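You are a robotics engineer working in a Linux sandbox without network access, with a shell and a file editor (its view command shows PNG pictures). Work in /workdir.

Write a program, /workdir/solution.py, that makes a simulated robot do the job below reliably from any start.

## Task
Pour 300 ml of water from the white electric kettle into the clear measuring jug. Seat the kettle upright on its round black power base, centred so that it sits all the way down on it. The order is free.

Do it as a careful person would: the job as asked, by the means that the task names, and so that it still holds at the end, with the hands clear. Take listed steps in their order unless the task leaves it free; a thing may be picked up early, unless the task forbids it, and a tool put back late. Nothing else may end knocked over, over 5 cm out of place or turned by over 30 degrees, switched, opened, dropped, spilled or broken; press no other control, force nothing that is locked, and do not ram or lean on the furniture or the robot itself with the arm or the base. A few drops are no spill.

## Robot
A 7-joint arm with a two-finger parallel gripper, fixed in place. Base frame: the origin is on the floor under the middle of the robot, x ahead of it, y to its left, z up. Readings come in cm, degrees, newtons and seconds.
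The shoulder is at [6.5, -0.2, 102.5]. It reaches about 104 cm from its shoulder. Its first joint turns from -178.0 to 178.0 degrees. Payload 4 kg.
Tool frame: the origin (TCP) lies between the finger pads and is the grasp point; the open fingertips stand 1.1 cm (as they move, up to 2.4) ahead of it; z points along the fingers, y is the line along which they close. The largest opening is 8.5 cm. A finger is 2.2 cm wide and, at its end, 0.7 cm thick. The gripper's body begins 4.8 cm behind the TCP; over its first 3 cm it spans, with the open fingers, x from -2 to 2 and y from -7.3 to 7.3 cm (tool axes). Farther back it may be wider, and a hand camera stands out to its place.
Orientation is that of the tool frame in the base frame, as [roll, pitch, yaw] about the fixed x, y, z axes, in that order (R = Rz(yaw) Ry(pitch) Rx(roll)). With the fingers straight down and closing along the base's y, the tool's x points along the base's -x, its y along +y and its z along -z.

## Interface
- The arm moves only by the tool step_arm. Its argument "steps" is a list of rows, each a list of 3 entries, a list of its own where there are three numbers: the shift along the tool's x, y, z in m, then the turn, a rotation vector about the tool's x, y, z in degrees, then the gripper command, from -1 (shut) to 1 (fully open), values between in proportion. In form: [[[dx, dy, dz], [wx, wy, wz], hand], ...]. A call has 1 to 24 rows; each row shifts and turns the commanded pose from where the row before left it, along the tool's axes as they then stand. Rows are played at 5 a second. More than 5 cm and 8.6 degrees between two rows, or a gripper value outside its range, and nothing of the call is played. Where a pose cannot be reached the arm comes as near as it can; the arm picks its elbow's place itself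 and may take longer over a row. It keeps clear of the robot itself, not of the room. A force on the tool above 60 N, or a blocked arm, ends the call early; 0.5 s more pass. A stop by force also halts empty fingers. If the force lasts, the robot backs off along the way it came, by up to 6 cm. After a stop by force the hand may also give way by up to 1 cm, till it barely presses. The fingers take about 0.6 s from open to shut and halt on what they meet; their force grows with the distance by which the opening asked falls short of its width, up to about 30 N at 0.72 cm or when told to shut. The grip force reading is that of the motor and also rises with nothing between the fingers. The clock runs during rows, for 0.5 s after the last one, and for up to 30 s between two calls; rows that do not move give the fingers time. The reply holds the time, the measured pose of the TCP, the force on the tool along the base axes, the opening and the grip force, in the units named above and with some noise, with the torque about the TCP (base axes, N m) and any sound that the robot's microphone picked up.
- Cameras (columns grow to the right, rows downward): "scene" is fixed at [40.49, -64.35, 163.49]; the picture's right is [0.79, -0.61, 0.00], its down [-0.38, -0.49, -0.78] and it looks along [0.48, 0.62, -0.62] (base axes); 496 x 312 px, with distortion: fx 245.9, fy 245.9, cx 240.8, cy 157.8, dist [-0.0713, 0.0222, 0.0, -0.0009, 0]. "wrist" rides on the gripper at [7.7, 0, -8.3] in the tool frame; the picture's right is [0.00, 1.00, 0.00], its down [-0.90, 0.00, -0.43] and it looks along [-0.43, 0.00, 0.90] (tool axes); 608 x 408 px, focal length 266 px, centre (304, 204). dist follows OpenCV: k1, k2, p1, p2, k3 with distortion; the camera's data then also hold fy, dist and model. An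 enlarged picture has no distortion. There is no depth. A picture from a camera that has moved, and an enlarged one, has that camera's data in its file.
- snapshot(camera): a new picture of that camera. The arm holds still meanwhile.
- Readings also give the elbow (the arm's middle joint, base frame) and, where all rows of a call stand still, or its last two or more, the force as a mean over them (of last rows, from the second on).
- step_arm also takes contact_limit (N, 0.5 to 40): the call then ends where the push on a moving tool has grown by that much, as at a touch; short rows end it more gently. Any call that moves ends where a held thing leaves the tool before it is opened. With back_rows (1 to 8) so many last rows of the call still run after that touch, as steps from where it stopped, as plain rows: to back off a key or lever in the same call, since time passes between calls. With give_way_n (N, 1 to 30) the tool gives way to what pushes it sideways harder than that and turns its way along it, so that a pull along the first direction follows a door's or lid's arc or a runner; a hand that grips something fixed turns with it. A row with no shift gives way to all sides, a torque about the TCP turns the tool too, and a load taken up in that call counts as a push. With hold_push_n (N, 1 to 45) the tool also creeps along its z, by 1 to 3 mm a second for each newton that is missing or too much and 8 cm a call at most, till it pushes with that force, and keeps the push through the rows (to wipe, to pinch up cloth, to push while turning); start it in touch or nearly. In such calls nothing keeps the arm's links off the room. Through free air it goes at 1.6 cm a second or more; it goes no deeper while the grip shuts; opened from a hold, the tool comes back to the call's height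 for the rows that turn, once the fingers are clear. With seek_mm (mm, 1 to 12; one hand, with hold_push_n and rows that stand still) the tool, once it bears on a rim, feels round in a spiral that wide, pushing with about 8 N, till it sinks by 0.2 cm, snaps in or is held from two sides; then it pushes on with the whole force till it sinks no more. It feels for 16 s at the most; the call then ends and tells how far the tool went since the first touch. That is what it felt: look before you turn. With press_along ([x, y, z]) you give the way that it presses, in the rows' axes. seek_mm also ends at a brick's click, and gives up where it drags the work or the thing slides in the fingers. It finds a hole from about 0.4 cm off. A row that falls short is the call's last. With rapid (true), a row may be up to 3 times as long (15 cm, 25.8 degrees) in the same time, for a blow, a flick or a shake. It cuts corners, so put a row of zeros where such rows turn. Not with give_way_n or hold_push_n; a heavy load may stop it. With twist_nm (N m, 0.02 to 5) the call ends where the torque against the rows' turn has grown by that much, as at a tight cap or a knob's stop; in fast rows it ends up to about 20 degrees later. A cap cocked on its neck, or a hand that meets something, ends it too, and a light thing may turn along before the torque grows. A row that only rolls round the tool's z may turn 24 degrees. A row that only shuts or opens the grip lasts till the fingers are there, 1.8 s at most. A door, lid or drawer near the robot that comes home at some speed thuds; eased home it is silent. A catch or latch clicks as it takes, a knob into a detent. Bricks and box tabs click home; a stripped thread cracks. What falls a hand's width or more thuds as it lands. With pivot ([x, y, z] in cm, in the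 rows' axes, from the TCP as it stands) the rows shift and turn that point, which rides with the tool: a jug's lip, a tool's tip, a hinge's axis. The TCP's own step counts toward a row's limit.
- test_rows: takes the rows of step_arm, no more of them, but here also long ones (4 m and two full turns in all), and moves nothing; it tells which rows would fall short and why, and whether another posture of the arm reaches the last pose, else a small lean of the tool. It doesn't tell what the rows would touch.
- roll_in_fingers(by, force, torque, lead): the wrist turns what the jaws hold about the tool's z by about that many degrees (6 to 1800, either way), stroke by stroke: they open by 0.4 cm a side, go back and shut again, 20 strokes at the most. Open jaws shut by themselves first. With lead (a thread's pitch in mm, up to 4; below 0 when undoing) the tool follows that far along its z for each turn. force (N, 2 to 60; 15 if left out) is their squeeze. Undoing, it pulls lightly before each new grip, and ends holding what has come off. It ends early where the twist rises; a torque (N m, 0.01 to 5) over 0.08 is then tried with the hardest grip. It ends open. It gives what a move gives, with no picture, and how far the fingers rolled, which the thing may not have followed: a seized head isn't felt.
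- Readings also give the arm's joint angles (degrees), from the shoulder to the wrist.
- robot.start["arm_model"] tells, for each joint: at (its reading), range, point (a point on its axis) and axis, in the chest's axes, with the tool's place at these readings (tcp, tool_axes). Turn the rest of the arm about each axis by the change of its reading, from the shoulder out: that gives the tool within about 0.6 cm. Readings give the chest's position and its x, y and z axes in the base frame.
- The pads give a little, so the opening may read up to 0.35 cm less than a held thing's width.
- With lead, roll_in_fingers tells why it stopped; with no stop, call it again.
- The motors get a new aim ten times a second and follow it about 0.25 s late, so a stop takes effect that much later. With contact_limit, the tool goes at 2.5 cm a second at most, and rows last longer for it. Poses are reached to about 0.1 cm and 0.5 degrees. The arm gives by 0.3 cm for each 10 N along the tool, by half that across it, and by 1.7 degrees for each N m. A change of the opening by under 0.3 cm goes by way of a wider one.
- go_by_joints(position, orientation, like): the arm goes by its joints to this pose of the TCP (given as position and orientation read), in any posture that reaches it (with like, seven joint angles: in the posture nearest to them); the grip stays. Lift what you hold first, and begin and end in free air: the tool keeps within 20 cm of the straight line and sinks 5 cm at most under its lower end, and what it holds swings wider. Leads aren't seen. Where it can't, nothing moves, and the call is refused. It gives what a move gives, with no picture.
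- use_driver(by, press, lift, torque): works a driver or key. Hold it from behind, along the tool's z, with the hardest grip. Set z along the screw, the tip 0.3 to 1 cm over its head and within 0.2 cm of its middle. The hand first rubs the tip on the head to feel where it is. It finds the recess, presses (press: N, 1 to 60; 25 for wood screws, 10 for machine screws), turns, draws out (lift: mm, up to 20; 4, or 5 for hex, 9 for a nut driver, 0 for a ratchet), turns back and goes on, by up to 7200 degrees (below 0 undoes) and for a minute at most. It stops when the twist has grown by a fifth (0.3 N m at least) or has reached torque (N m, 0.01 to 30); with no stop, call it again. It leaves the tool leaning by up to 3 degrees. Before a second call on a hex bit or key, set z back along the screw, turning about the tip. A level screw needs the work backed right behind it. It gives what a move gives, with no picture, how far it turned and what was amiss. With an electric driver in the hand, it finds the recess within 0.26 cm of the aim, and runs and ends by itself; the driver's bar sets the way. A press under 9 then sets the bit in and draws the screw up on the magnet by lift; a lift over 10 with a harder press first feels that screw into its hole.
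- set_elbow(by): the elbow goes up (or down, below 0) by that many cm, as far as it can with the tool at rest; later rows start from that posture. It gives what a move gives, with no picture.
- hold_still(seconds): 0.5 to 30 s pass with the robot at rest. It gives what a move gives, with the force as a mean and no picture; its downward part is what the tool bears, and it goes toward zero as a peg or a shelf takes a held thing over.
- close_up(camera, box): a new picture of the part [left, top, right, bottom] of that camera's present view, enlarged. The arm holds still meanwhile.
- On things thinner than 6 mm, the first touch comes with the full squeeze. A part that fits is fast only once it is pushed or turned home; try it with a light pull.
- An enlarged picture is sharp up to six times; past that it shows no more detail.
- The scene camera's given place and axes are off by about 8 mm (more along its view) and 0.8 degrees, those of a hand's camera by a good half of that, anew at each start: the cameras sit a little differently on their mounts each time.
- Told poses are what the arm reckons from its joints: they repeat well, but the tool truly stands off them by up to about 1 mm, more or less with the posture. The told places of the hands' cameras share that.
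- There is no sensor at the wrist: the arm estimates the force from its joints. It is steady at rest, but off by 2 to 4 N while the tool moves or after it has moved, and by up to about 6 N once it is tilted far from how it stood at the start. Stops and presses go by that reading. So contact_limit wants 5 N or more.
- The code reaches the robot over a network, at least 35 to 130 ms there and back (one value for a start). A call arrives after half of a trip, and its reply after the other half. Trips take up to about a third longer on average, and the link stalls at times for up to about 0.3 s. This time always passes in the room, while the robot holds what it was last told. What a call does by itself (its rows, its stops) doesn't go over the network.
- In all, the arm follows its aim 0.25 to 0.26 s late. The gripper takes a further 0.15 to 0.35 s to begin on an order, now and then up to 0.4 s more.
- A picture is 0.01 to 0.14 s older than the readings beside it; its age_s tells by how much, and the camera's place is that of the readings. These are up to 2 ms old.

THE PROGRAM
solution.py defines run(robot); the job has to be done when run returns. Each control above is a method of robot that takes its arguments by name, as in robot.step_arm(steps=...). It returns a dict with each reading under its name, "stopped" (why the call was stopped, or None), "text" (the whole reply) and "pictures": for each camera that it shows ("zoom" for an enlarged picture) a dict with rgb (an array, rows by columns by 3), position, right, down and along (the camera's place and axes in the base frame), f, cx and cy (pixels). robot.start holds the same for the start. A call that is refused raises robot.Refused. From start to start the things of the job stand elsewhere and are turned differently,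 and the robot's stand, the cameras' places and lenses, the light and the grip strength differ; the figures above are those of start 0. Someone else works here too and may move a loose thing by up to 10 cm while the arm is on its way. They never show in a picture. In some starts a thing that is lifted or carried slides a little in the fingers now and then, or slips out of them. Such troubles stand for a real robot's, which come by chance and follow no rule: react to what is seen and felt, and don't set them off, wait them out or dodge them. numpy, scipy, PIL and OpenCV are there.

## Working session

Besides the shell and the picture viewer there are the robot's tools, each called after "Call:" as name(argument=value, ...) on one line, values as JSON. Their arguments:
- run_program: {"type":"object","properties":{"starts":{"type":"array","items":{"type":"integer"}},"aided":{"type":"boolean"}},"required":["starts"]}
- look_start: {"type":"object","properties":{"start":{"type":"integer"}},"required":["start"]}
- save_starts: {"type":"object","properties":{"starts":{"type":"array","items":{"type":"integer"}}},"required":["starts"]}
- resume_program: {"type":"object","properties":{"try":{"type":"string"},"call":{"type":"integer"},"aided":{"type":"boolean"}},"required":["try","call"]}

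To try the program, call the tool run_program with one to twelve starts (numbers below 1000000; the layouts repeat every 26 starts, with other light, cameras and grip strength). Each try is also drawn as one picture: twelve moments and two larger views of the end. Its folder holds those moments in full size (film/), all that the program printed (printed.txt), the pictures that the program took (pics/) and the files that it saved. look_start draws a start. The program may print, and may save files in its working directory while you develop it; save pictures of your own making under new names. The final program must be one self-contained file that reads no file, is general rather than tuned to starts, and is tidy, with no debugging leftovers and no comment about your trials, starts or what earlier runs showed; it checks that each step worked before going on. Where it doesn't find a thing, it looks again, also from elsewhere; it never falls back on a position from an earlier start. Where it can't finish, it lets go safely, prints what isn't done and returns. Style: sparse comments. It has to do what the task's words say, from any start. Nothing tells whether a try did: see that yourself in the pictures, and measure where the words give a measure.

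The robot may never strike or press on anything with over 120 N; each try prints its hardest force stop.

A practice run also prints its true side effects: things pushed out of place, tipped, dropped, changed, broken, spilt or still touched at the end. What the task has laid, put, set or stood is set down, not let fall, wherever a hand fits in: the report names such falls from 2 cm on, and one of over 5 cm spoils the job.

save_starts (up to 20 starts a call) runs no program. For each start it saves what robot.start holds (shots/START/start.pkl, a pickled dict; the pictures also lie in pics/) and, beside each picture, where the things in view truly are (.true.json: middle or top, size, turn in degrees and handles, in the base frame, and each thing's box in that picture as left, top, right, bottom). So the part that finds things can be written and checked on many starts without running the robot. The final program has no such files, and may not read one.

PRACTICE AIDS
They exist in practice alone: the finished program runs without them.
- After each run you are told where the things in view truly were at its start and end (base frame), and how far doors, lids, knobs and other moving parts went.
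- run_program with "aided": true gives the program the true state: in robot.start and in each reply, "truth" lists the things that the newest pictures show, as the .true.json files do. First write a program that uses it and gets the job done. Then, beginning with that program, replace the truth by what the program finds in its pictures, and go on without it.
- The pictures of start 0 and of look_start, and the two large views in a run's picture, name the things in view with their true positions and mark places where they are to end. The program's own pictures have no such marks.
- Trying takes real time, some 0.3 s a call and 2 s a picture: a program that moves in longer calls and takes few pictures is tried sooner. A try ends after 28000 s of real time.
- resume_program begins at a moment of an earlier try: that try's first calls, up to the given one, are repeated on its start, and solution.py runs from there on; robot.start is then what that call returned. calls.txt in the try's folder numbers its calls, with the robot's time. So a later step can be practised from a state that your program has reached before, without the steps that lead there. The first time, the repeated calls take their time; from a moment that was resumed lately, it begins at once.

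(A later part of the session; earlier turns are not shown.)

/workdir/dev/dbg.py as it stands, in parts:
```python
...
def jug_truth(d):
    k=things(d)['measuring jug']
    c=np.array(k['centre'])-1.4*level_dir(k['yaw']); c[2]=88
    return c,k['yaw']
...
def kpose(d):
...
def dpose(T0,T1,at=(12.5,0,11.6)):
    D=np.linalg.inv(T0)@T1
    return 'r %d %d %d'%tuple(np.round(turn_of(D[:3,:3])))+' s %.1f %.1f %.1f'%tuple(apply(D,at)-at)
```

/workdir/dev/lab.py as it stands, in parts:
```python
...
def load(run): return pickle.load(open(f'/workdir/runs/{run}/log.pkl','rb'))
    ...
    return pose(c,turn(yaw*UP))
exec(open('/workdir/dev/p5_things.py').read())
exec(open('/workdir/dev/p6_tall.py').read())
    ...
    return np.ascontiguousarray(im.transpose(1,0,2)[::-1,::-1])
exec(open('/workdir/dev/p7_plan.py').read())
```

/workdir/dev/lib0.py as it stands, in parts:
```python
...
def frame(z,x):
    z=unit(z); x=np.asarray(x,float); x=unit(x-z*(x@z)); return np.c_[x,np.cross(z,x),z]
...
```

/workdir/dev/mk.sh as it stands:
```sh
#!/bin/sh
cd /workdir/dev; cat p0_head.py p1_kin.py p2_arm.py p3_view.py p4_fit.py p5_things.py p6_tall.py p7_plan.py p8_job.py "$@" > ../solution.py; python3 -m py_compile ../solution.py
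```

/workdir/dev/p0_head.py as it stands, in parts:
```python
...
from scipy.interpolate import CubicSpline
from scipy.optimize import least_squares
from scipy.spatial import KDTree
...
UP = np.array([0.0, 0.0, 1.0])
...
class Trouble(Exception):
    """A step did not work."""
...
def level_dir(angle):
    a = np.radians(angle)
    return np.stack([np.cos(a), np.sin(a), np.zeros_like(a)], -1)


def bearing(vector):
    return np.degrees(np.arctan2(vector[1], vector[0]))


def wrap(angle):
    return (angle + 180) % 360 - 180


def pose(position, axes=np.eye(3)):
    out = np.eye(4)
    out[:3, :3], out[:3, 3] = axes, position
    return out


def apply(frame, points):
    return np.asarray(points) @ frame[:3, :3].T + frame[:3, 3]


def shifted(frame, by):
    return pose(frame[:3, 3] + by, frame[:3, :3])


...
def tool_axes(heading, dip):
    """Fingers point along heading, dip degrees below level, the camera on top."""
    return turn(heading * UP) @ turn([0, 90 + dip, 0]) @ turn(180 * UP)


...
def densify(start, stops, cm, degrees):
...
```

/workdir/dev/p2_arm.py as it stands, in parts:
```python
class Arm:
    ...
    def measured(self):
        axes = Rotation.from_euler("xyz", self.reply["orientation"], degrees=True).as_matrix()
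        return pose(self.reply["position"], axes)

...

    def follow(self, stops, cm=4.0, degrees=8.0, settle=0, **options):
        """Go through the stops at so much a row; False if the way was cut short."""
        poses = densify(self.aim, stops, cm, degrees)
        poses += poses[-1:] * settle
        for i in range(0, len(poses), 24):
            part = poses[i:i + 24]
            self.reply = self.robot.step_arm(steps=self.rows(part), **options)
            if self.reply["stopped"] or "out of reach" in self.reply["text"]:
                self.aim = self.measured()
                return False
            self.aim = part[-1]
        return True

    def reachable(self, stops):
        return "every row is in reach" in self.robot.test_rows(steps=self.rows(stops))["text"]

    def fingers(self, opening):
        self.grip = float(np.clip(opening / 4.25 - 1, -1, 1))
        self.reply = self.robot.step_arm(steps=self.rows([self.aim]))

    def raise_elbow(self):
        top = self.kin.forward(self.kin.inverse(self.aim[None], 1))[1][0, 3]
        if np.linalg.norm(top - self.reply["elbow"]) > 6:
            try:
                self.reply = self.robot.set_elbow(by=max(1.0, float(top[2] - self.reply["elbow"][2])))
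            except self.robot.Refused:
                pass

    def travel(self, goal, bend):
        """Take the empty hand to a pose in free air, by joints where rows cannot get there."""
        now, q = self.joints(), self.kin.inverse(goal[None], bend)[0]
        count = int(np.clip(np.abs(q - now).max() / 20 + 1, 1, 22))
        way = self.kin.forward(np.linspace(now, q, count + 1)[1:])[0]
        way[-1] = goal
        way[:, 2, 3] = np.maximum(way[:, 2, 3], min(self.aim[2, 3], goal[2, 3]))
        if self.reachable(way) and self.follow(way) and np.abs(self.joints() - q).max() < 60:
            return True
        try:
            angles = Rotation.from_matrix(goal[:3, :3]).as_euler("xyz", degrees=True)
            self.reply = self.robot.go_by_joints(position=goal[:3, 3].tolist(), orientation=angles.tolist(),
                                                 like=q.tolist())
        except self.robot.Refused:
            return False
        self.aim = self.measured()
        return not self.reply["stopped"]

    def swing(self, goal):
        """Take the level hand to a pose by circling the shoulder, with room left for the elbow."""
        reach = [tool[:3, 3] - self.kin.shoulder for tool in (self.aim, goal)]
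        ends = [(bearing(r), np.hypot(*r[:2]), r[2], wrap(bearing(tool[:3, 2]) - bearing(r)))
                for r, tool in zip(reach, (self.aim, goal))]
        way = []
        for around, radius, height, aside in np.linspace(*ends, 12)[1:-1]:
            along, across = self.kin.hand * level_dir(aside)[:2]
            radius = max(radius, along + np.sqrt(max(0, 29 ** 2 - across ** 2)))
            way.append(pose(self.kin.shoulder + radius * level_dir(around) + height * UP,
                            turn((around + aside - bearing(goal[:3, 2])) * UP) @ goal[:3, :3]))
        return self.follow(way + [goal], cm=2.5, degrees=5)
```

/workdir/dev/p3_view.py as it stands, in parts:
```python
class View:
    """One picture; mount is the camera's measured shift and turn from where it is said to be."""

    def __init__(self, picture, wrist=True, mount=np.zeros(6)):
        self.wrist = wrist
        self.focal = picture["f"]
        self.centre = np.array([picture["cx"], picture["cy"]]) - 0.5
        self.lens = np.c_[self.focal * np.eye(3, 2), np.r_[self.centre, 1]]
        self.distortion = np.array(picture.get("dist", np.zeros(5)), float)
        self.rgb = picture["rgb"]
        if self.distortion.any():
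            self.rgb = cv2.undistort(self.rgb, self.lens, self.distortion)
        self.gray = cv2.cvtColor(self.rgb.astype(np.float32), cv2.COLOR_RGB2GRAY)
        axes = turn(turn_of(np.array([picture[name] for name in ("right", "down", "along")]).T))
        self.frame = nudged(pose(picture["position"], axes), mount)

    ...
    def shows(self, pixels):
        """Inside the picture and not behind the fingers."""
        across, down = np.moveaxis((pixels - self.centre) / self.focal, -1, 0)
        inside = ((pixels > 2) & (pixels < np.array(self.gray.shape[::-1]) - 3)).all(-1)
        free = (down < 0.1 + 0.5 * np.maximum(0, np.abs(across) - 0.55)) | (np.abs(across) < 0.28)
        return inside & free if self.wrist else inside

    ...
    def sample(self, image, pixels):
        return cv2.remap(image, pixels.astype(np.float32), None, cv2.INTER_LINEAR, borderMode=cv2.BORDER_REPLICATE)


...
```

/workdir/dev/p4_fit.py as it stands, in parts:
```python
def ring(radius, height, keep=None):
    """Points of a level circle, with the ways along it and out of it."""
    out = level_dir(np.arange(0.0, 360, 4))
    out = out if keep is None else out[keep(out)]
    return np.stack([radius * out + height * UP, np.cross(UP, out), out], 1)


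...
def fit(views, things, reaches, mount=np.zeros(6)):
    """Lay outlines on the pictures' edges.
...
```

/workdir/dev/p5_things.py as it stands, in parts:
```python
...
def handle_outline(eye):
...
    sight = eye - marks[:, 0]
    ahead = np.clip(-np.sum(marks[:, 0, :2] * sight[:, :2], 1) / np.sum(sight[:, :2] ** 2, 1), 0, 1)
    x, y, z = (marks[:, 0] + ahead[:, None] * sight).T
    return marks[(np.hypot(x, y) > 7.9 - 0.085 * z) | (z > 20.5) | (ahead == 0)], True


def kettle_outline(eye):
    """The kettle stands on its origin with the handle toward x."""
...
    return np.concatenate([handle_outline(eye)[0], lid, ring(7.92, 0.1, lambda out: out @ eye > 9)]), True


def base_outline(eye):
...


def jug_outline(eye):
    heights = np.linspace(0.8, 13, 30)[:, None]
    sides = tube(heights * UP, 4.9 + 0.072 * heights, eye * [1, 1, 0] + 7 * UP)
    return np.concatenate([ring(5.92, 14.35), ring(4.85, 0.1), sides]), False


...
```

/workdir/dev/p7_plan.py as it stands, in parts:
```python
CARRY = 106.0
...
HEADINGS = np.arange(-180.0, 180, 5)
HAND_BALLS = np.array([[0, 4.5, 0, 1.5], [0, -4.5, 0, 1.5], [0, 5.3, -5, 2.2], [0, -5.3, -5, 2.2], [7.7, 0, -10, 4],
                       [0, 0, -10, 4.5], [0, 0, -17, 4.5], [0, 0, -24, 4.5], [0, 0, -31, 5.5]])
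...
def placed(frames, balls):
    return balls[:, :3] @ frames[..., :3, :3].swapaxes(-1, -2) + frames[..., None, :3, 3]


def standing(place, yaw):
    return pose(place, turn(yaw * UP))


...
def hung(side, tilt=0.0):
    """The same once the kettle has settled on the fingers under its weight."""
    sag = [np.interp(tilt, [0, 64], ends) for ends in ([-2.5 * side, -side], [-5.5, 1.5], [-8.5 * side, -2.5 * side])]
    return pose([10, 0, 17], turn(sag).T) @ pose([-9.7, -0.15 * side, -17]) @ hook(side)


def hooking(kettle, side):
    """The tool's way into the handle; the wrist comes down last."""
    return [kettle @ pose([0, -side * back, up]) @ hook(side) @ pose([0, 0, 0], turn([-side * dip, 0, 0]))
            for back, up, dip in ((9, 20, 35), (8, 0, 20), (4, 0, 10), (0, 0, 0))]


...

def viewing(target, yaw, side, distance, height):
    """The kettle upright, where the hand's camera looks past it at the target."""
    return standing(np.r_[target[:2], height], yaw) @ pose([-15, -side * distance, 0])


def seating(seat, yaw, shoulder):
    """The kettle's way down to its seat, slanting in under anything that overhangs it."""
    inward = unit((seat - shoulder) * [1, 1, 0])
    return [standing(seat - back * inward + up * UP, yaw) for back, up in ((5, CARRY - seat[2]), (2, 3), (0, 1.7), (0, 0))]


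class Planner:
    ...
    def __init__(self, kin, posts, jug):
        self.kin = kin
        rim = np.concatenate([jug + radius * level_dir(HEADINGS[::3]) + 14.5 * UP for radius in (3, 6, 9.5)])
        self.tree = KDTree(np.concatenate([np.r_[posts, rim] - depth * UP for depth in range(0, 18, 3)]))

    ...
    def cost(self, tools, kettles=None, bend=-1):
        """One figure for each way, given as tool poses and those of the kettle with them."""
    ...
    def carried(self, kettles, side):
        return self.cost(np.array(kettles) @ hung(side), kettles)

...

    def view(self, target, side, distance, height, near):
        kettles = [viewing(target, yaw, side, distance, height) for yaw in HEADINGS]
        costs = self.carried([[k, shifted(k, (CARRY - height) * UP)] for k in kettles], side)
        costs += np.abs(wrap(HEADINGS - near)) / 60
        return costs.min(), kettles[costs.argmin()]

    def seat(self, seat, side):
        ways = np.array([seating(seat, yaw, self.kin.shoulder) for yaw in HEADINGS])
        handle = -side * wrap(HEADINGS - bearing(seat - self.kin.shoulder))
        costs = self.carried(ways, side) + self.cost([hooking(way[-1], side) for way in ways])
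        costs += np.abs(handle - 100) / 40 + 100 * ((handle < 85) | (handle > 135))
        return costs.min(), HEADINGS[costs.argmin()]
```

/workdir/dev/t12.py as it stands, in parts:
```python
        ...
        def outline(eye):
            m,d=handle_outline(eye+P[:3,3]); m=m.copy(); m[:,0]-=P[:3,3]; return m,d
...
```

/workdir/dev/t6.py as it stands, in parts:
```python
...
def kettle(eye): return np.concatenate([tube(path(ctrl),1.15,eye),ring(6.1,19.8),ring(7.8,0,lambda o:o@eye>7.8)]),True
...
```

```bash
cd /workdir/dev; python3 - <<'E'
s=open('p2_arm.py').read()
a=s.index('    def follow('); b=s.index('    def reachable')
s=s[:a]+'''    def attempt(self, stops, cm=4.0, degrees=8.0, settle=0, **options):
        """Go through the stops at so much a row; False if the way was cut short."""
        poses = densify(self.aim, stops, cm, degrees)
        poses += poses[-1:] * settle
        for i in range(0, len(poses), 24):
            part = poses[i:i + 24]
            self.reply = self.robot.step_arm(steps=self.rows(part), **options)
            if self.reply["stopped"] or "out of reach" in self.reply["text"]:
                self.aim = self.measured()
                return False
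            self.aim = part[-1]
        return True

    def follow(self, stops, **options):
        if not self.attempt(stops, **options):
            raise Trouble(f"a move was cut short ({self.reply['stopped'] or 'out of reach'})")

'''+s[b:]
s=s.replace('''        way[-1] = goal
        way[:, 2, 3] = np.maximum(way[:, 2, 3], min(self.aim[2, 3], goal[2, 3]))
        if self.reachable(way) and self.follow(way) and''','''        way[:, 2, 3] += np.maximum(0, 114 - (placed(way, HAND_BALLS)[..., 2] - HAND_BALLS[:, 3]).min(1))
        way[-1] = goal
        if self.reachable(way) and self.attempt(way) and''')
s=s.replace('''        return self.follow(way + [goal], cm=2.5, degrees=5)
''','''        self.follow(way + [goal], cm=2.5, degrees=5)
        self.raise_elbow()
''')
open('p2_arm.py','w').write(s)

s=open('p3_view.py').read()
s=s.replace('''    def __init__(self, picture, wrist=True, mount=np.zeros(6)):
        self.wrist = wrist
''','''    def __init__(self, picture, wrist=True, mount=np.zeros(6), holding=False):
        self.wrist, self.holding = wrist, holding
''')
s=s.replace('''        free = (down < 0.1 +''','''        if self.holding:
            return inside & (down < -0.1)
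        free = (down < 0.1 +''')
s=s.replace("not behind the fingers.","not behind the fingers or the kettle on them.")
open('p3_view.py','w').write(s)

s=open('p5_things.py').read()
a=s.index('def kettle_outline'); b=s.index('def base_outline')
s=s[:a]+'''def kettle_outline(eye):
    """The kettle stands on its origin with the handle toward x."""
    lid = ring(5.92, 19.66, lambda out: (np.abs(out[:, 0] - 0.175) < 0.775) & (eye[2] > 24))
    band = ring(7.8, 1.28, lambda out: out @ eye > 10 + 0.1 * eye[2])
    band[:, 2] = UP
    return np.concatenate([handle_outline(eye)[0], lid, band]), True


'''+s[b:]
s=s.replace('''def jug_outline''','''def skirt_outline(eye):
    """What shows of the base under the kettle."""
    return ring(8.98, 0.1, lambda out: out @ eye > 10), True


def jug_outline''')
s+='''

def search(view, outline, frame, reach):
    """Slide an outline over the counter to where the picture shows it best; also tells how well."""
    marks, dark = outline(apply(np.linalg.inv(frame), view.frame[:3, 3]))
    points = apply(frame, marks[:, 0])
    along, out = ((view.pixels(apply(frame, marks[:, 0] + 0.05 * marks[:, i])) - view.pixels(points)) @ [1, 1j] for i in (1, 2))
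    normal = 1j * along / np.abs(along) * np.sign(np.imag(out / along))
    flat = cv2.GaussianBlur(view.gray, (0, 0), max(0.8, 0.2 * view.focal / np.linalg.norm(frame[:3, 3] - view.frame[:3, 3])))
    rows, columns = np.gradient(flat)
    slope = (columns + 1j * rows) / np.hypot(np.hypot(rows, columns), 0.1 * flat + 2 if dark else 0.6)
    shifts = np.mgrid[-reach:reach:0.3, -reach:reach:0.3, 0:1].reshape(3, -1).T
    pixels = view.pixels(points + shifts[:, None])
    seen = view.shows(pixels)
    met = (view.sample(slope.real, pixels) + 1j * view.sample(slope.imag, pixels)) / normal
    scores = (seen * np.real(met if dark else met ** 2)).sum(1) / np.maximum(seen.sum(1), 0.7 * len(points))
    return shifted(frame, shifts[scores.argmax()]), scores.max()


def water_in(view, jug, before=None):
    """The ml up to the water's edge, or None; before is the same view with less water in the jug."""
    light = np.log(view.rgb + 8.0) - (np.log(before.rgb + 8.0) if before else 0)
    light = cv2.GaussianBlur(light[..., 0] - (0.5 if before else 0.8) * light[..., 2], (0, 0), 1)
    heights = np.arange(0.6, 9, 0.03)[:, None, None]
    toward = bearing(apply(np.linalg.inv(jug), view.frame[:3, 3]))
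    profiles = []
    for middle in (toward + 180, toward):
        out = level_dir(middle + np.arange(-55.0, 56, 2))
        outside, inside = (view.pixels(apply(jug, (4.7 + 0.072 * heights + by) * out + heights * UP)) for by in (0.12, -0.12))
        steps = cv2.blur(view.sample(light, outside) - view.sample(light, inside), (5, 1)) * view.shows(outside)
        profiles.append(np.cbrt(steps).mean(1) ** 3)
    far, near = profiles
    tops = np.flatnonzero((far == maximum_filter1d(far, 21)) & (far > max(0.008, 0.2 * far.max())))
    if not len(tops):
        return None
    # Ripples widen the surface, which moves its near and far edges by the same amount either way.
    low = max(0, tops[-1] - 28)
    across = low + near[low:tops[-1] + 12].argmax()
    level = heights.ravel()[[tops[-1], across if near[across] > 0.005 else tops[-1]]].mean()
    return np.pi * (4.73 + 0.036 * (level + 0.5)) ** 2 * (level - 0.5)
'''
open('p5_things.py','w').write(s)
s=open('p0_head.py').read()
s=s.replace("from scipy.optimize","from scipy.ndimage import maximum_filter1d\nfrom scipy.optimize")
open('p0_head.py','w').write(s)

s=open('p7_plan.py').read()
s=s.replace("((9, 20, 35),","((9, 24, 38),")
a=s.index('def viewing('); b=s.index('def seating(')
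s=s[:a]+s[b:]
a=s.index('    def view('); b=s.index('    def seat(')
s=s[:a]+'''    def view_base(self, base, side, distance, yaw):
        """Where to hold the kettle so that the hand's camera looks past it at the base."""
        tools = np.array([standing(np.r_[base[:2], CARRY], angle) @ hung(side) for angle in HEADINGS])
        tools[:, :2, 3] = base[:2] - tools[:, :2, :3] @ [5, 0, distance]
        kettles = tools @ np.linalg.inv(hung(side))
        return kettles[np.argmin(self.carried(kettles[:, None], side) + np.abs(wrap(HEADINGS - yaw)) / 60)]

    def view_jug(self, jug):
        """Where the empty hand's camera looks into the jug at a slant."""
        tools = np.array([pose(jug - 26 * level_dir(angle) + 25 * UP, tool_axes(angle, 55)) for angle in HEADINGS])
        return tools[self.cost(tools[:, None], bend=1).argmin()]

'''+s[b:]
open('p7_plan.py','w').write(s)
E
cat > t22.py <<'E'
exec(open('lab.py').read()); import sys
for run in sys.argv[1:]:
    L=load(run); job=pickle.load(open(f'../runs/{run}/job.pkl','rb'))
    V=[(e[0],View(e[1],False,job['scene_mount'])) for e in L if e[0][0]=='t' and e[0][1].isdigit()]; ref=V[0][1]
    (F,),sh,_=fit([ref],[(jug_outline,pose(job['jug']),[.5,.5,.3,.3,.3,0])],(.8,.4,.2,.15)); f=lambda x:x and round(x)
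    print(run,[f(water_in(v,F,ref)) for k,v in V[1:]],'noref',[f(water_in(v,F)) for k,v in V],end=' ')
    e=[e for e in L if e[0]=='jug'][3]; w=View(e[1],False,job['wrist_mount']); J,_=jug_truth({'truth':e[5]})
    (F,),sh,_=fit([w],[(jug_outline,pose(J),[.3,.3,.1,.2,.2,0])],(.4,.2,.15)); print('wrist',f(water_in(w,F)),end=' ')
    e=[e for e in L if e[0]=='wide'][0]; t=time.time(); G,sc=search(View(e[1],False,job['scene_mount']),jug_outline,pose(job['jug']+[3,4,0]),13); print('wide',G[:2,3]-job['jug'][:2],round(sc,2),round(time.time()-t,2),end=' ')
    e=[e for e in L if e[0]=='base'][0]; G,sc=search(View(e[1],True,job['wrist_mount'],True),base_outline,shifted(job['base'],[3,4,0]),13); print('base',(G-job['base'])[:2,3],round(sc,2))
    S=[e for e in L if e[0]=='seated']; T=kpose({'truth':S[0][5]}); T=T if T is not None else kpose({'truth':S[1][5]})
    (K,B),sh,_=fit([View(e[1],True,job['wrist_mount']) for e in S],[(kettle_outline,standing(apply(job['base'],[.5,.5,1.7]),bearing(T[:3,0])+3),[1,1,.5,3,3,5]),(skirt_outline,job['base'],[.4,.4,0,0,0,0])],(1.5,.8,.4,.3))
    print('    seated',dpose(T,K,(0,0,0)),np.array(sh),(K-B)[:3,3])
E
python3 t22.py 020_start0 020_start1 020_start4 020_start23
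```

```text
020_start0 [None, None, 97, 169, 227] noref [None, None, None, 96, 169, 226] wrist 206 wide [-0.1  0.3] 0.59 0.24 base [-0.1 -0. ] 0.49
    seated r 0 0 0 s 0.1 -0.1 0.1 [0.87 0.8 ] [ 0.1  -0.08  1.93]
020_start1 [None, None, 88, 160, 213] noref [None, None, None, 89, 165, 215] wrist 212 wide [ 0.2 -0. ] 0.67 0.14 base [-0.1  0. ] 0.49
    seated r 0 0 0 s -0.2 -0.0 0.2 [0.93 0.83] [-0.25  0.13  1.68]
020_start4 [None, None, 104, 168, 225] noref [None, None, None, 101, 168, 225] wrist 273 wide [0.2 0. ] 0.54 0.14 base [ 0.2 -0.3] 0.54
    seated r 1 1 0 s -0.0 0.1 0.3 [0.92 0.69] [0.14 0.25 1.78]
020_start23 [None, 28, 99, 166, 221] noref [None, None, 29, 99, 166, 222] wrist 210 wide [-1.6 11.7] 0.31 0.15 base [-0.1 -0.6] 0.49
    seated r 1 0 1 s -0.1 0.1 0.2 [0.95 0.73] [0.38 0.09 2.02]
```

```bash
cd /workdir/dev; ls; wc -l p*.py; cat mk.sh; cat p0_head.py p1_kin.py p2_arm.py
```

```text
dbg.py
e1.py
e10.py
e11.py
e12.py
e2.py
e3.py
e4.py
e5.py
e6.py
e7.py
e8.py
e9.py
lab.py
lib0.py
marks.npy
mk.sh
mont.py
mounts.pkl
old_arm.py
old_kin.py
p0_head.py
p1_kin.py
p2_arm.py
p3_view.py
p4_fit.py
p5_things.py
p6_tall.py
p7_plan.py
p8_job.py
posts.pkl
posts2.pkl
show.py
t1.py
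t10.py
t11.py
t12.py
t13.py
t14.py
t15.py
t16.py
t17.py
t18.py
t19.py
t2.py
t20.py
t21.py
t22.py
t3.py
t4.py
t5.py
t6.py
t7.py
t8.py
t9.py
vis0.py
   85 p0_head.py
   46 p1_kin.py
   90 p2_arm.py
   66 p3_view.py
   78 p4_fit.py
   96 p5_things.py
   33 p6_tall.py
  130 p7_plan.py
   93 p8_job.py
  717 total
#!/bin/sh
cd /workdir/dev; cat p0_head.py p1_kin.py p2_arm.py p3_view.py p4_fit.py p5_things.py p6_tall.py p7_plan.py p8_job.py "$@" > ../solution.py; python3 -m py_compile ../solution.py
"""Pour 300 ml from the kettle into the measuring jug, then seat the kettle on its base.

Lengths are in cm and angles in degrees, in the robot's base frame.
"""
import cv2
import numpy as np
from scipy.interpolate import CubicSpline
from scipy.ndimage import maximum_filter1d
from scipy.optimize import least_squares
from scipy.spatial import KDTree
from scipy.spatial.transform import Rotation

UP = np.array([0.0, 0.0, 1.0])
COUNTER = 88.0


class Trouble(Exception):
    """A step did not work."""


def turn(vector):
    return Rotation.from_rotvec(vector, degrees=True).as_matrix()


def turn_of(matrix):
    return Rotation.from_matrix(matrix).as_rotvec(degrees=True)


def unit(vectors):
    return vectors / (np.linalg.norm(vectors, axis=-1, keepdims=True) + 1e-9)


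def level_dir(angle):
    a = np.radians(angle)
    return np.stack([np.cos(a), np.sin(a), np.zeros_like(a)], -1)


def bearing(vector):
    return np.degrees(np.arctan2(vector[1], vector[0]))


def wrap(angle):
    return (angle + 180) % 360 - 180


def pose(position, axes=np.eye(3)):
    out = np.eye(4)
    out[:3, :3], out[:3, 3] = axes, position
    return out


def apply(frame, points):
    return np.asarray(points) @ frame[:3, :3].T + frame[:3, 3]


def shifted(frame, by):
    return pose(frame[:3, 3] + by, frame[:3, :3])


def nudged(frame, by):
    return frame @ pose(by[:3], turn(by[3:]))


def tool_axes(heading, dip):
    """Fingers point along heading, dip degrees below level, the camera on top."""
    return turn(heading * UP) @ turn([0, 90 + dip, 0]) @ turn(180 * UP)


def between(a, b, count):
    """count poses on the straight way from a to b, the last being b."""
    t = np.arange(1, count + 1)[:, None] / count
    out = np.tile(np.eye(4), (count, 1, 1))
    out[:, :3, :3] = a[:3, :3] @ turn(t * turn_of(a[:3, :3].T @ b[:3, :3]))
    out[:, :3, 3] = a[:3, 3] + t * (b[:3, 3] - a[:3, 3])
    return out


def densify(start, stops, cm, degrees):
    out = []
    for stop in stops:
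        shift = np.linalg.norm(stop[:3, 3] - start[:3, 3])
        angle = np.linalg.norm(turn_of(start[:3, :3].T @ stop[:3, :3]))
        out.extend(between(start, stop, int(np.ceil(max(shift / cm, angle / degrees, 0.01) - 1e-6))))
        start = stop
    return out


class Kinematics:
    """The arm's model; every method works on many postures at once."""

    def __init__(self, start):
        model = start["arm_model"]
        chest = pose(start["chest position"], np.array(start["chest axes"]).T)
        self.at = np.array(model["at"])
        self.low, self.high = np.array(model["range"]).T
        self.points = apply(chest, model["point"])
        self.axes = np.array(model["axis"]) @ chest[:3, :3].T
        self.tool = chest @ pose(model["tcp"], turn(turn_of(np.array(model["tool_axes"]).T)))
        tool, points = self.forward(np.zeros((1, 7)))
        self.shoulder = np.r_[points[0, 0, :2], points[0, 1, 2]]
        self.upper, self.fore, self.hand = np.diff(np.r_[points[0, 1::2, 2], tool[0, 2, 3]])

    def forward(self, q):
        """Tool poses and the places of the joints."""
        frame = np.tile(np.eye(4), (len(q), 1, 1))
        points = np.empty((len(q), 7, 3))
        for i in range(7):
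            points[:, i] = frame[:, :3, :3] @ self.points[i] + frame[:, :3, 3]
            frame[:, :3, :3] = frame[:, :3, :3] @ turn(np.outer(q[:, i] - self.at[i], self.axes[i]))
            frame[:, :3, 3] = points[:, i] - frame[:, :3, :3] @ self.points[i]
        return frame @ self.tool, points

    def inverse(self, poses, bend):
        """Joint angles with the elbow at its highest and the wrist bent up (-1) or down (1)."""
        wrist = poses[:, :3, 3] - self.hand * poses[:, :3, 2] - self.shoulder
        cosine = ((wrist ** 2).sum(1) - self.upper ** 2 - self.fore ** 2) / (2 * self.upper * self.fore)
        elbow = np.arccos(np.clip(cosine, -1, 1))
        swing = np.arctan2(wrist[:, 1], wrist[:, 0])
        lean = (np.arctan2(np.hypot(wrist[:, 0], wrist[:, 1]), wrist[:, 2])
                - np.arctan2(self.fore * np.sin(elbow), self.upper + self.fore * np.cos(elbow)))
        forearm = Rotation.from_euler("ZY", np.c_[swing, lean + elbow]).as_matrix()
        m = forearm.transpose(0, 2, 1) @ poses[:, :3, :3]
        return np.degrees(np.c_[swing, lean, 0 * lean, elbow, -np.arctan2(bend * m[:, 1, 2], bend * m[:, 0, 2]),
                                bend * np.arccos(np.clip(m[:, 2, 2], -1, 1)),
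                                np.arctan2(bend * m[:, 2, 1], bend * m[:, 2, 0])])

    def margin(self, q):
        """Degrees left to the nearest joint limit; a nearly straight elbow counts as one."""
        room = np.minimum(q - self.low, self.high - q)
        room[:, 3] = np.minimum(2 * (self.high[3] - q[:, 3]), q[:, 3] - 15)
        return room.min(1)


class Arm:
    """Moves the tool to absolute poses and keeps track of the commanded one."""

    def __init__(self, robot):
        self.robot = robot
        self.kin = Kinematics(robot.start)
        self.reply = robot.start
        self.aim = self.measured()
        self.grip = 1.0

    def measured(self):
        axes = Rotation.from_euler("xyz", self.reply["orientation"], degrees=True).as_matrix()
        return pose(self.reply["position"], axes)

    def joints(self):
        return np.array(self.reply["joint angles"], float)

    def rows(self, poses):
        rows, before = [], self.aim
        for after in poses:
            step = np.linalg.inv(before) @ after
            rows.append([(step[:3, 3] / 100).tolist(), turn_of(step[:3, :3]).tolist(), self.grip])
            before = after
        return rows

    def attempt(self, stops, cm=4.0, degrees=8.0, settle=0, **options):
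        """Go through the stops at so much a row; False if the way was cut short."""
        poses = densify(self.aim, stops, cm, degrees)
        poses += poses[-1:] * settle
        for i in range(0, len(poses), 24):
            part = poses[i:i + 24]
            self.reply = self.robot.step_arm(steps=self.rows(part), **options)
            if self.reply["stopped"] or "out of reach" in self.reply["text"]:
                self.aim = self.measured()
                return False
            self.aim = part[-1]
        return True

    def follow(self, stops, **options):
        if not self.attempt(stops, **options):
            raise Trouble(f"a move was cut short ({self.reply['stopped'] or 'out of reach'})")

    def reachable(self, stops):
        return "every row is in reach" in self.robot.test_rows(steps=self.rows(stops))["text"]

    def fingers(self, opening):
        self.grip = float(np.clip(opening / 4.25 - 1, -1, 1))
        self.reply = self.robot.step_arm(steps=self.rows([self.aim]))

    def raise_elbow(self):
        top = self.kin.forward(self.kin.inverse(self.aim[None], 1))[1][0, 3]
        if np.linalg.norm(top - self.reply["elbow"]) > 6:
            try:
                self.reply = self.robot.set_elbow(by=max(1.0, float(top[2] - self.reply["elbow"][2])))
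            except self.robot.Refused:
                pass

    def travel(self, goal, bend):
        """Take the empty hand to a pose in free air, by joints where rows cannot get there."""
        now, q = self.joints(), self.kin.inverse(goal[None], bend)[0]
        count = int(np.clip(np.abs(q - now).max() / 20 + 1, 1, 22))
        way = self.kin.forward(np.linspace(now, q, count + 1)[1:])[0]
        way[:, 2, 3] += np.maximum(0, 114 - (placed(way, HAND_BALLS)[..., 2] - HAND_BALLS[:, 3]).min(1))
        way[-1] = goal
        if self.reachable(way) and self.attempt(way) and np.abs(self.joints() - q).max() < 60:
            return True
        try:
            angles = Rotation.from_matrix(goal[:3, :3]).as_euler("xyz", degrees=True)
            self.reply = self.robot.go_by_joints(position=goal[:3, 3].tolist(), orientation=angles.tolist(),
                                                 like=q.tolist())
        except self.robot.Refused:
            return False
        self.aim = self.measured()
        return not self.reply["stopped"]

    def swing(self, goal):
        """Take the level hand to a pose by circling the shoulder, with room left for the elbow."""
        reach = [tool[:3, 3] - self.kin.shoulder for tool in (self.aim, goal)]
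        ends = [(bearing(r), np.hypot(*r[:2]), r[2], wrap(bearing(tool[:3, 2]) - bearing(r)))
                for r, tool in zip(reach, (self.aim, goal))]
        way = []
        for around, radius, height, aside in np.linspace(*ends, 12)[1:-1]:
            along, across = self.kin.hand * level_dir(aside)[:2]
            radius = max(radius, along + np.sqrt(max(0, 29 ** 2 - across ** 2)))
            way.append(pose(self.kin.shoulder + radius * level_dir(around) + height * UP,
                            turn((around + aside - bearing(goal[:3, 2])) * UP) @ goal[:3, :3]))
        self.follow(way + [goal], cm=2.5, degrees=5)
        self.raise_elbow()
```

```bash
cd /workdir/dev; cat p3_view.py p4_fit.py p5_things.py p6_tall.py
```

```text
class View:
    """One picture; mount is the camera's measured shift and turn from where it is said to be."""

    def __init__(self, picture, wrist=True, mount=np.zeros(6), holding=False):
        self.wrist, self.holding = wrist, holding
        self.focal = picture["f"]
        self.centre = np.array([picture["cx"], picture["cy"]]) - 0.5
        self.lens = np.c_[self.focal * np.eye(3, 2), np.r_[self.centre, 1]]
        self.distortion = np.array(picture.get("dist", np.zeros(5)), float)
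        self.rgb = picture["rgb"]
        if self.distortion.any():
            self.rgb = cv2.undistort(self.rgb, self.lens, self.distortion)
        self.gray = cv2.cvtColor(self.rgb.astype(np.float32), cv2.COLOR_RGB2GRAY)
        axes = turn(turn_of(np.array([picture[name] for name in ("right", "down", "along")]).T))
        self.frame = nudged(pose(picture["position"], axes), mount)

    def pixels(self, points):
        local = (points - self.frame[:3, 3]) @ self.frame[:3, :3]
        return self.centre + self.focal * local[..., :2] / np.maximum(local[..., 2:], 0.1)

    def shows(self, pixels):
        """Inside the picture and not behind the fingers or the kettle on them."""
        across, down = np.moveaxis((pixels - self.centre) / self.focal, -1, 0)
        inside = ((pixels > 2) & (pixels < np.array(self.gray.shape[::-1]) - 3)).all(-1)
        if self.holding:
            return inside & (down < -0.1)
        free = (down < 0.1 + 0.5 * np.maximum(0, np.abs(across) - 0.55)) | (np.abs(across) < 0.28)
        return inside & free if self.wrist else inside

    def box(self, points):
        """The part of the camera's own, distorted picture that holds the points."""
        local = apply(np.linalg.inv(self.frame), points)
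        pixels = cv2.projectPoints(local, np.zeros(3), np.zeros(3), self.lens, self.distortion)[0][:, 0]
        size = np.array(self.gray.shape[::-1])
        low = np.clip(pixels.min(0), 0, size - 40)
        return [int(x) for x in np.r_[low, np.clip(pixels.max(0), low + 40, size)]]

    def sample(self, image, pixels):
        return cv2.remap(image, pixels.astype(np.float32), None, cv2.INTER_LINEAR, borderMode=cv2.BORDER_REPLICATE)


CELL = 0.4
GRID = np.stack(np.meshgrid(np.arange(5, 110, CELL), np.arange(-80, 80, CELL)), -1)


def ring_votes(views, radius, height, dark):
    """For each cell of GRID, how well the views show a level circle round it."""
    reach = int(radius / CELL) + 3
    offsets = CELL * (np.arange(-reach, reach + 1) + 1j * np.arange(-reach, reach + 1)[:, None])
    band = np.exp(-((np.abs(offsets) - radius) / CELL) ** 2).astype(np.float32)
    band /= band.sum()
    kernel = band * np.exp(1j * np.angle(offsets) * (1 if dark else 2))
    points = np.dstack([GRID, np.full(GRID.shape[:2], height)])
    field, count = 0, 0
    for view in views:
        pixels = view.pixels(points)
        seen = view.shows(pixels)
        flat = cv2.GaussianBlur(view.sample(cv2.GaussianBlur(view.gray, (0, 0), 0.6), pixels), (0, 0), 0.6)
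        rows, columns = np.gradient(flat)
        slope = columns + 1j * rows
        slope /= np.hypot(np.abs(slope), 0.3 * flat + 3 if dark else 1.5)
        field, count = field + seen * (slope if dark else slope ** 2), count + seen
    votes = sum(cv2.filter2D(part(field), -1, part(kernel)) for part in (np.real, np.imag))
    return votes / (cv2.filter2D(count.astype(np.float32), -1, band) + 1.5)


def ring(radius, height, keep=None):
    """Points of a level circle, with the ways along it and out of it."""
    out = level_dir(np.arange(0.0, 360, 4))
    out = out if keep is None else out[keep(out)]
    return np.stack([radius * out + height * UP, np.cross(UP, out), out], 1)


def tube(path, radius, eye):
    """The same for both borders of a round bar, as seen from eye."""
    along = unit(np.gradient(path, axis=0))
    sight = unit(np.cross(along, np.cross(eye - path, along)))
    lean = radius / np.sum(sight * (eye - path), 1, keepdims=True)
    sides = [lean * sight + side * np.sqrt(np.abs(1 - lean ** 2)) * np.cross(along, sight) for side in (1, -1)]
    return np.concatenate([np.stack([path + radius * out, along, out], 1) for out in sides])


def edges(view, outline, frame, reach):
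    """Where the picture has an edge within reach of each point of an outline.

    Outlines of black parts point from dark to light; the clear jug's edges may go either way.
    """
    marks, dark = outline(apply(np.linalg.inv(frame), view.frame[:3, 3]))
    pixels = view.pixels(apply(frame, marks[:, 0]))
    seen = view.shows(pixels)
    if seen.sum() < 8:
        return None
    marks, pixels = marks[seen], pixels[seen]
    along, out = (view.pixels(apply(frame, marks[:, 0] + 0.05 * marks[:, i])) - pixels for i in (1, 2))
    normal = unit(along[:, ::-1] * [1, -1])
    normal *= np.sign(np.sum(normal * out, 1, keepdims=True))
    scale = np.median(np.linalg.norm(along, axis=1)) / 0.05
    step = max(0.5, reach * scale / 16)
    offsets = step * np.arange(-20, 21)
    profile = view.sample(cv2.GaussianBlur(view.gray, (0, 0), max(0.6, step)),
                          pixels[:, None] + normal[:, None] * offsets[:, None])
    if dark:
        light = np.maximum(profile.max(1, keepdims=True), 0.4 * np.median(view.gray[::4, ::4]))
        slope = np.gradient(np.maximum(profile / light, 0.33), axis=1) / 0.04
    else:
        slope = np.abs(cv2.blur(np.gradient(profile, axis=1), (1, 3)))
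    best = np.argmax((slope * np.exp(-0.5 * (offsets / max(reach * scale, 2)) ** 2))[:, 1:-1], 1) + 1
    before, peak, after = (slope[np.arange(len(best)), best + i] for i in (-1, 0, 1))
    shift = offsets[best] + step * np.clip((after - before) / (2 * (2 * peak - before - after) + 1e-6), -1, 1)
    weight = np.clip(peak, 0, 1)
    slack = max(0.7, 0.25 * reach * scale)
    return marks[:, 0], pixels + normal * shift[:, None], normal * (weight / slack)[:, None], weight * (np.abs(shift) < 2 * slack)


def fit(views, things, reaches, mount=np.zeros(6)):
    """Lay outlines on the pictures' edges.

    things holds (outline, pose, how far each of its six freedoms may be off); mount is the same for the camera.
    Returns the poses, the share of each outline that met an edge, and the camera's shift.
    """
    spread = np.array([thing[2] for thing in things] + [mount], float)
    cameras = [view.frame for view in views]

    def place(x):
        shifts = x.reshape(-1, 6) * spread
        for view, camera in zip(views, cameras):
            view.frame = nudged(camera, shifts[-1])
        return [nudged(thing[1], shift) for thing, shift in zip(things, shifts)]

    def misfit(x):
        frames = place(x)
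        return np.concatenate([x] + [np.sum((view.pixels(apply(frames[i], points)) - found) * normal, 1)
                                     for view, i, (points, found, normal, _) in pairs])

    x = np.zeros(spread.size)
    for reach in reaches:
        frames = place(x)
        pairs = [(view, i, edges(view, thing[0], frames[i], reach)) for view in views for i, thing in enumerate(things)]
        pairs = [pair for pair in pairs if pair[2]]
        x = least_squares(misfit, x, loss="cauchy", max_nfev=8).x
    shares = [np.mean(np.concatenate([[0.0]] + [pair[2][3] for pair in pairs if pair[1] == i])) for i in range(len(things))]
    return place(x), shares, x[-6:] * mount


HANDLE = CubicSpline([0, 2.3, 4.5, 6.9, 10.6, 14.4, 16.8, 18.9, 20.7], [
    (7.0, 0, 17.82), (9.26, 0, 17.87), (11.34, 0, 17.14), (12.2, 0, 14.98), (12.42, 0, 11.29), (12.61, 0, 7.51),
    (11.98, 0, 5.22), (10.21, 0, 4.16), (8.41, 0, 3.84)])(np.linspace(0.3, 20.5, 44))


def handle_outline(eye):
    marks = tube(HANDLE, 1.1, eye)
    sight = eye - marks[:, 0]
    ahead = np.clip(-np.sum(marks[:, 0, :2] * sight[:, :2], 1) / np.sum(sight[:, :2] ** 2, 1), 0, 1)
    x, y, z = (marks[:, 0] + ahead[:, None] * sight).T
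    return marks[(np.hypot(x, y) > 7.9 - 0.085 * z) | (z > 20.5) | (ahead == 0)], True


def kettle_outline(eye):
    """The kettle stands on its origin with the handle toward x."""
    lid = ring(5.92, 19.66, lambda out: (np.abs(out[:, 0] - 0.175) < 0.775) & (eye[2] > 24))
    band = ring(7.8, 1.28, lambda out: out @ eye > 10 + 0.1 * eye[2])
    band[:, 2] = UP
    return np.concatenate([handle_outline(eye)[0], lid, band]), True


def base_outline(eye):
    return np.concatenate([ring(8.98, 2.1, lambda out: out @ eye < 8), ring(8.98, 0.1, lambda out: out @ eye > 10)]), True


def skirt_outline(eye):
    """What shows of the base under the kettle."""
    return ring(8.98, 0.1, lambda out: out @ eye > 10), True


def jug_outline(eye):
    heights = np.linspace(0.8, 13, 30)[:, None]
    sides = tube(heights * UP, 4.9 + 0.072 * heights, eye * [1, 1, 0] + 7 * UP)
    return np.concatenate([ring(5.92, 14.35), ring(4.85, 0.1), sides]), False


def contrast(views, outline, frame):
    """How much lighter the pictures are just outside an outline than just inside."""
    gains = []
    for view in views:
        marks = outline(apply(np.linalg.inv(frame), view.frame[:3, 3]))[0]
        pixels = view.pixels(apply(frame, marks[:, None, 0] + marks[:, None, 2] * [[-0.7], [0.7]]))
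        inside, outside = view.sample(view.gray, pixels)[view.shows(pixels).all(1)].T
        gains.append((outside - inside) / (outside + inside + 40))
    return np.mean(np.concatenate(gains + [np.zeros(20)]))


def peaks(votes, count):
    votes, found = votes.copy(), []
    for _ in range(count):
        best = np.unravel_index(votes.argmax(), votes.shape)
        found.append((np.r_[GRID[best], COUNTER], votes[best]))
        votes[np.linalg.norm(GRID - GRID[best], axis=-1) < 6] = -1
    return found


def search(view, outline, frame, reach):
    """Slide an outline over the counter to where the picture shows it best; also tells how well."""
    marks, dark = outline(apply(np.linalg.inv(frame), view.frame[:3, 3]))
    points = apply(frame, marks[:, 0])
    along, out = ((view.pixels(apply(frame, marks[:, 0] + 0.05 * marks[:, i])) - view.pixels(points)) @ [1, 1j] for i in (1, 2))
    normal = 1j * along / np.abs(along) * np.sign(np.imag(out / along))
    flat = cv2.GaussianBlur(view.gray, (0, 0), max(0.8, 0.2 * view.focal / np.linalg.norm(frame[:3, 3] - view.frame[:3, 3])))
    rows, columns = np.gradient(flat)
    slope = (columns + 1j * rows) / np.hypot(np.hypot(rows, columns), 0.1 * flat + 2 if dark else 0.6)
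    shifts = np.mgrid[-reach:reach:0.3, -reach:reach:0.3, 0:1].reshape(3, -1).T
    pixels = view.pixels(points + shifts[:, None])
    seen = view.shows(pixels)
    met = (view.sample(slope.real, pixels) + 1j * view.sample(slope.imag, pixels)) / normal
    scores = (seen * np.real(met if dark else met ** 2)).sum(1) / np.maximum(seen.sum(1), 0.7 * len(points))
    return shifted(frame, shifts[scores.argmax()]), scores.max()


def water_in(view, jug, before=None):
    """The ml up to the water's edge, or None; before is the same view with less water in the jug."""
    light = np.log(view.rgb + 8.0) - (np.log(before.rgb + 8.0) if before else 0)
    light = cv2.GaussianBlur(light[..., 0] - (0.5 if before else 0.8) * light[..., 2], (0, 0), 1)
    heights = np.arange(0.6, 9, 0.03)[:, None, None]
    toward = bearing(apply(np.linalg.inv(jug), view.frame[:3, 3]))
    profiles = []
    for middle in (toward + 180, toward):
        out = level_dir(middle + np.arange(-55.0, 56, 2))
        outside, inside = (view.pixels(apply(jug, (4.7 + 0.072 * heights + by) * out + heights * UP)) for by in (0.12, -0.12))
        steps = cv2.blur(view.sample(light, outside) - view.sample(light, inside), (5, 1)) * view.shows(outside)
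        profiles.append(np.cbrt(steps).mean(1) ** 3)
    far, near = profiles
    tops = np.flatnonzero((far == maximum_filter1d(far, 21)) & (far > max(0.008, 0.2 * far.max())))
    if not len(tops):
        return None
    # Ripples widen the surface, which moves its near and far edges by the same amount either way.
    low = max(0, tops[-1] - 28)
    across = low + near[low:tops[-1] + 12].argmax()
    level = heights.ravel()[[tops[-1], across if near[across] > 0.005 else tops[-1]]].mean()
    return np.pi * (4.73 + 0.036 * (level + 0.5)) ** 2 * (level - 0.5)


def tall_things(views):
    """Rows of x, y and top for what stands well above the counter, by comparing neighbouring views."""
    heights = np.r_[0, 30, 50, 65, 75, 82, np.arange(COUNTER - 1, COUNTER + 24, 1.2)]
    details = [cv2.GaussianBlur(v.gray, (0, 0), 1) - cv2.GaussianBlur(v.gray, (0, 0), 3) for v in views]
    aims = np.array([apply(view.frame, [0, 0, 90]) for view in views])
    pixels = np.stack(np.meshgrid(*(np.arange(0, n, 2) for n in views[0].gray.shape[::-1])), -1)
    cells = []
    for view, detail, aim in zip(views, details, aims):
        rays = np.dstack([(pixels - view.centre) / view.focal, np.ones(pixels.shape[:2])]) @ view.frame[:3, :3].T
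        rays /= np.maximum(-rays[..., 2:], 0.1)
        eye, own, scores = view.frame[:3, 3], detail[::2, ::2], []
        for height in heights:
            total = count = 0
            for i in np.argsort(np.linalg.norm(aims - aim, axis=1))[1:4]:
                there = views[i].pixels(eye + rays * (eye[2] - height))
                other, seen = views[i].sample(details[i], there), views[i].shows(there)
                total += seen * cv2.blur(2 * own * other, (5, 5)) / (cv2.blur(own ** 2 + other ** 2, (5, 5)) + 8)
                count += seen
            scores.append(total / np.maximum(count, 1.6))
        scores = np.array(scores)
        top = heights[scores.argmax(0)]
        sure = (scores.max(0) > np.maximum(0.45, scores[heights < COUNTER + 5].max(0) + 0.15)) & view.shows(pixels)
        cells.append(np.unique(np.round((eye + rays[sure] * (eye[2] - top[sure, None])) / 2), axis=0))
    cells, counts = np.unique(np.concatenate(cells), axis=0, return_counts=True)
    cells = 2 * cells[counts >= 2][::-1]
    posts = cells[np.unique(cells[:, :2], axis=0, return_index=True)[1]]
    return posts[KDTree(posts).query_ball_point(posts, 6.1, return_length=True) > 7]


def without(posts, place, radius):
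    return posts[np.linalg.norm(posts[:, :2] - place[:2], axis=1) > radius]
```

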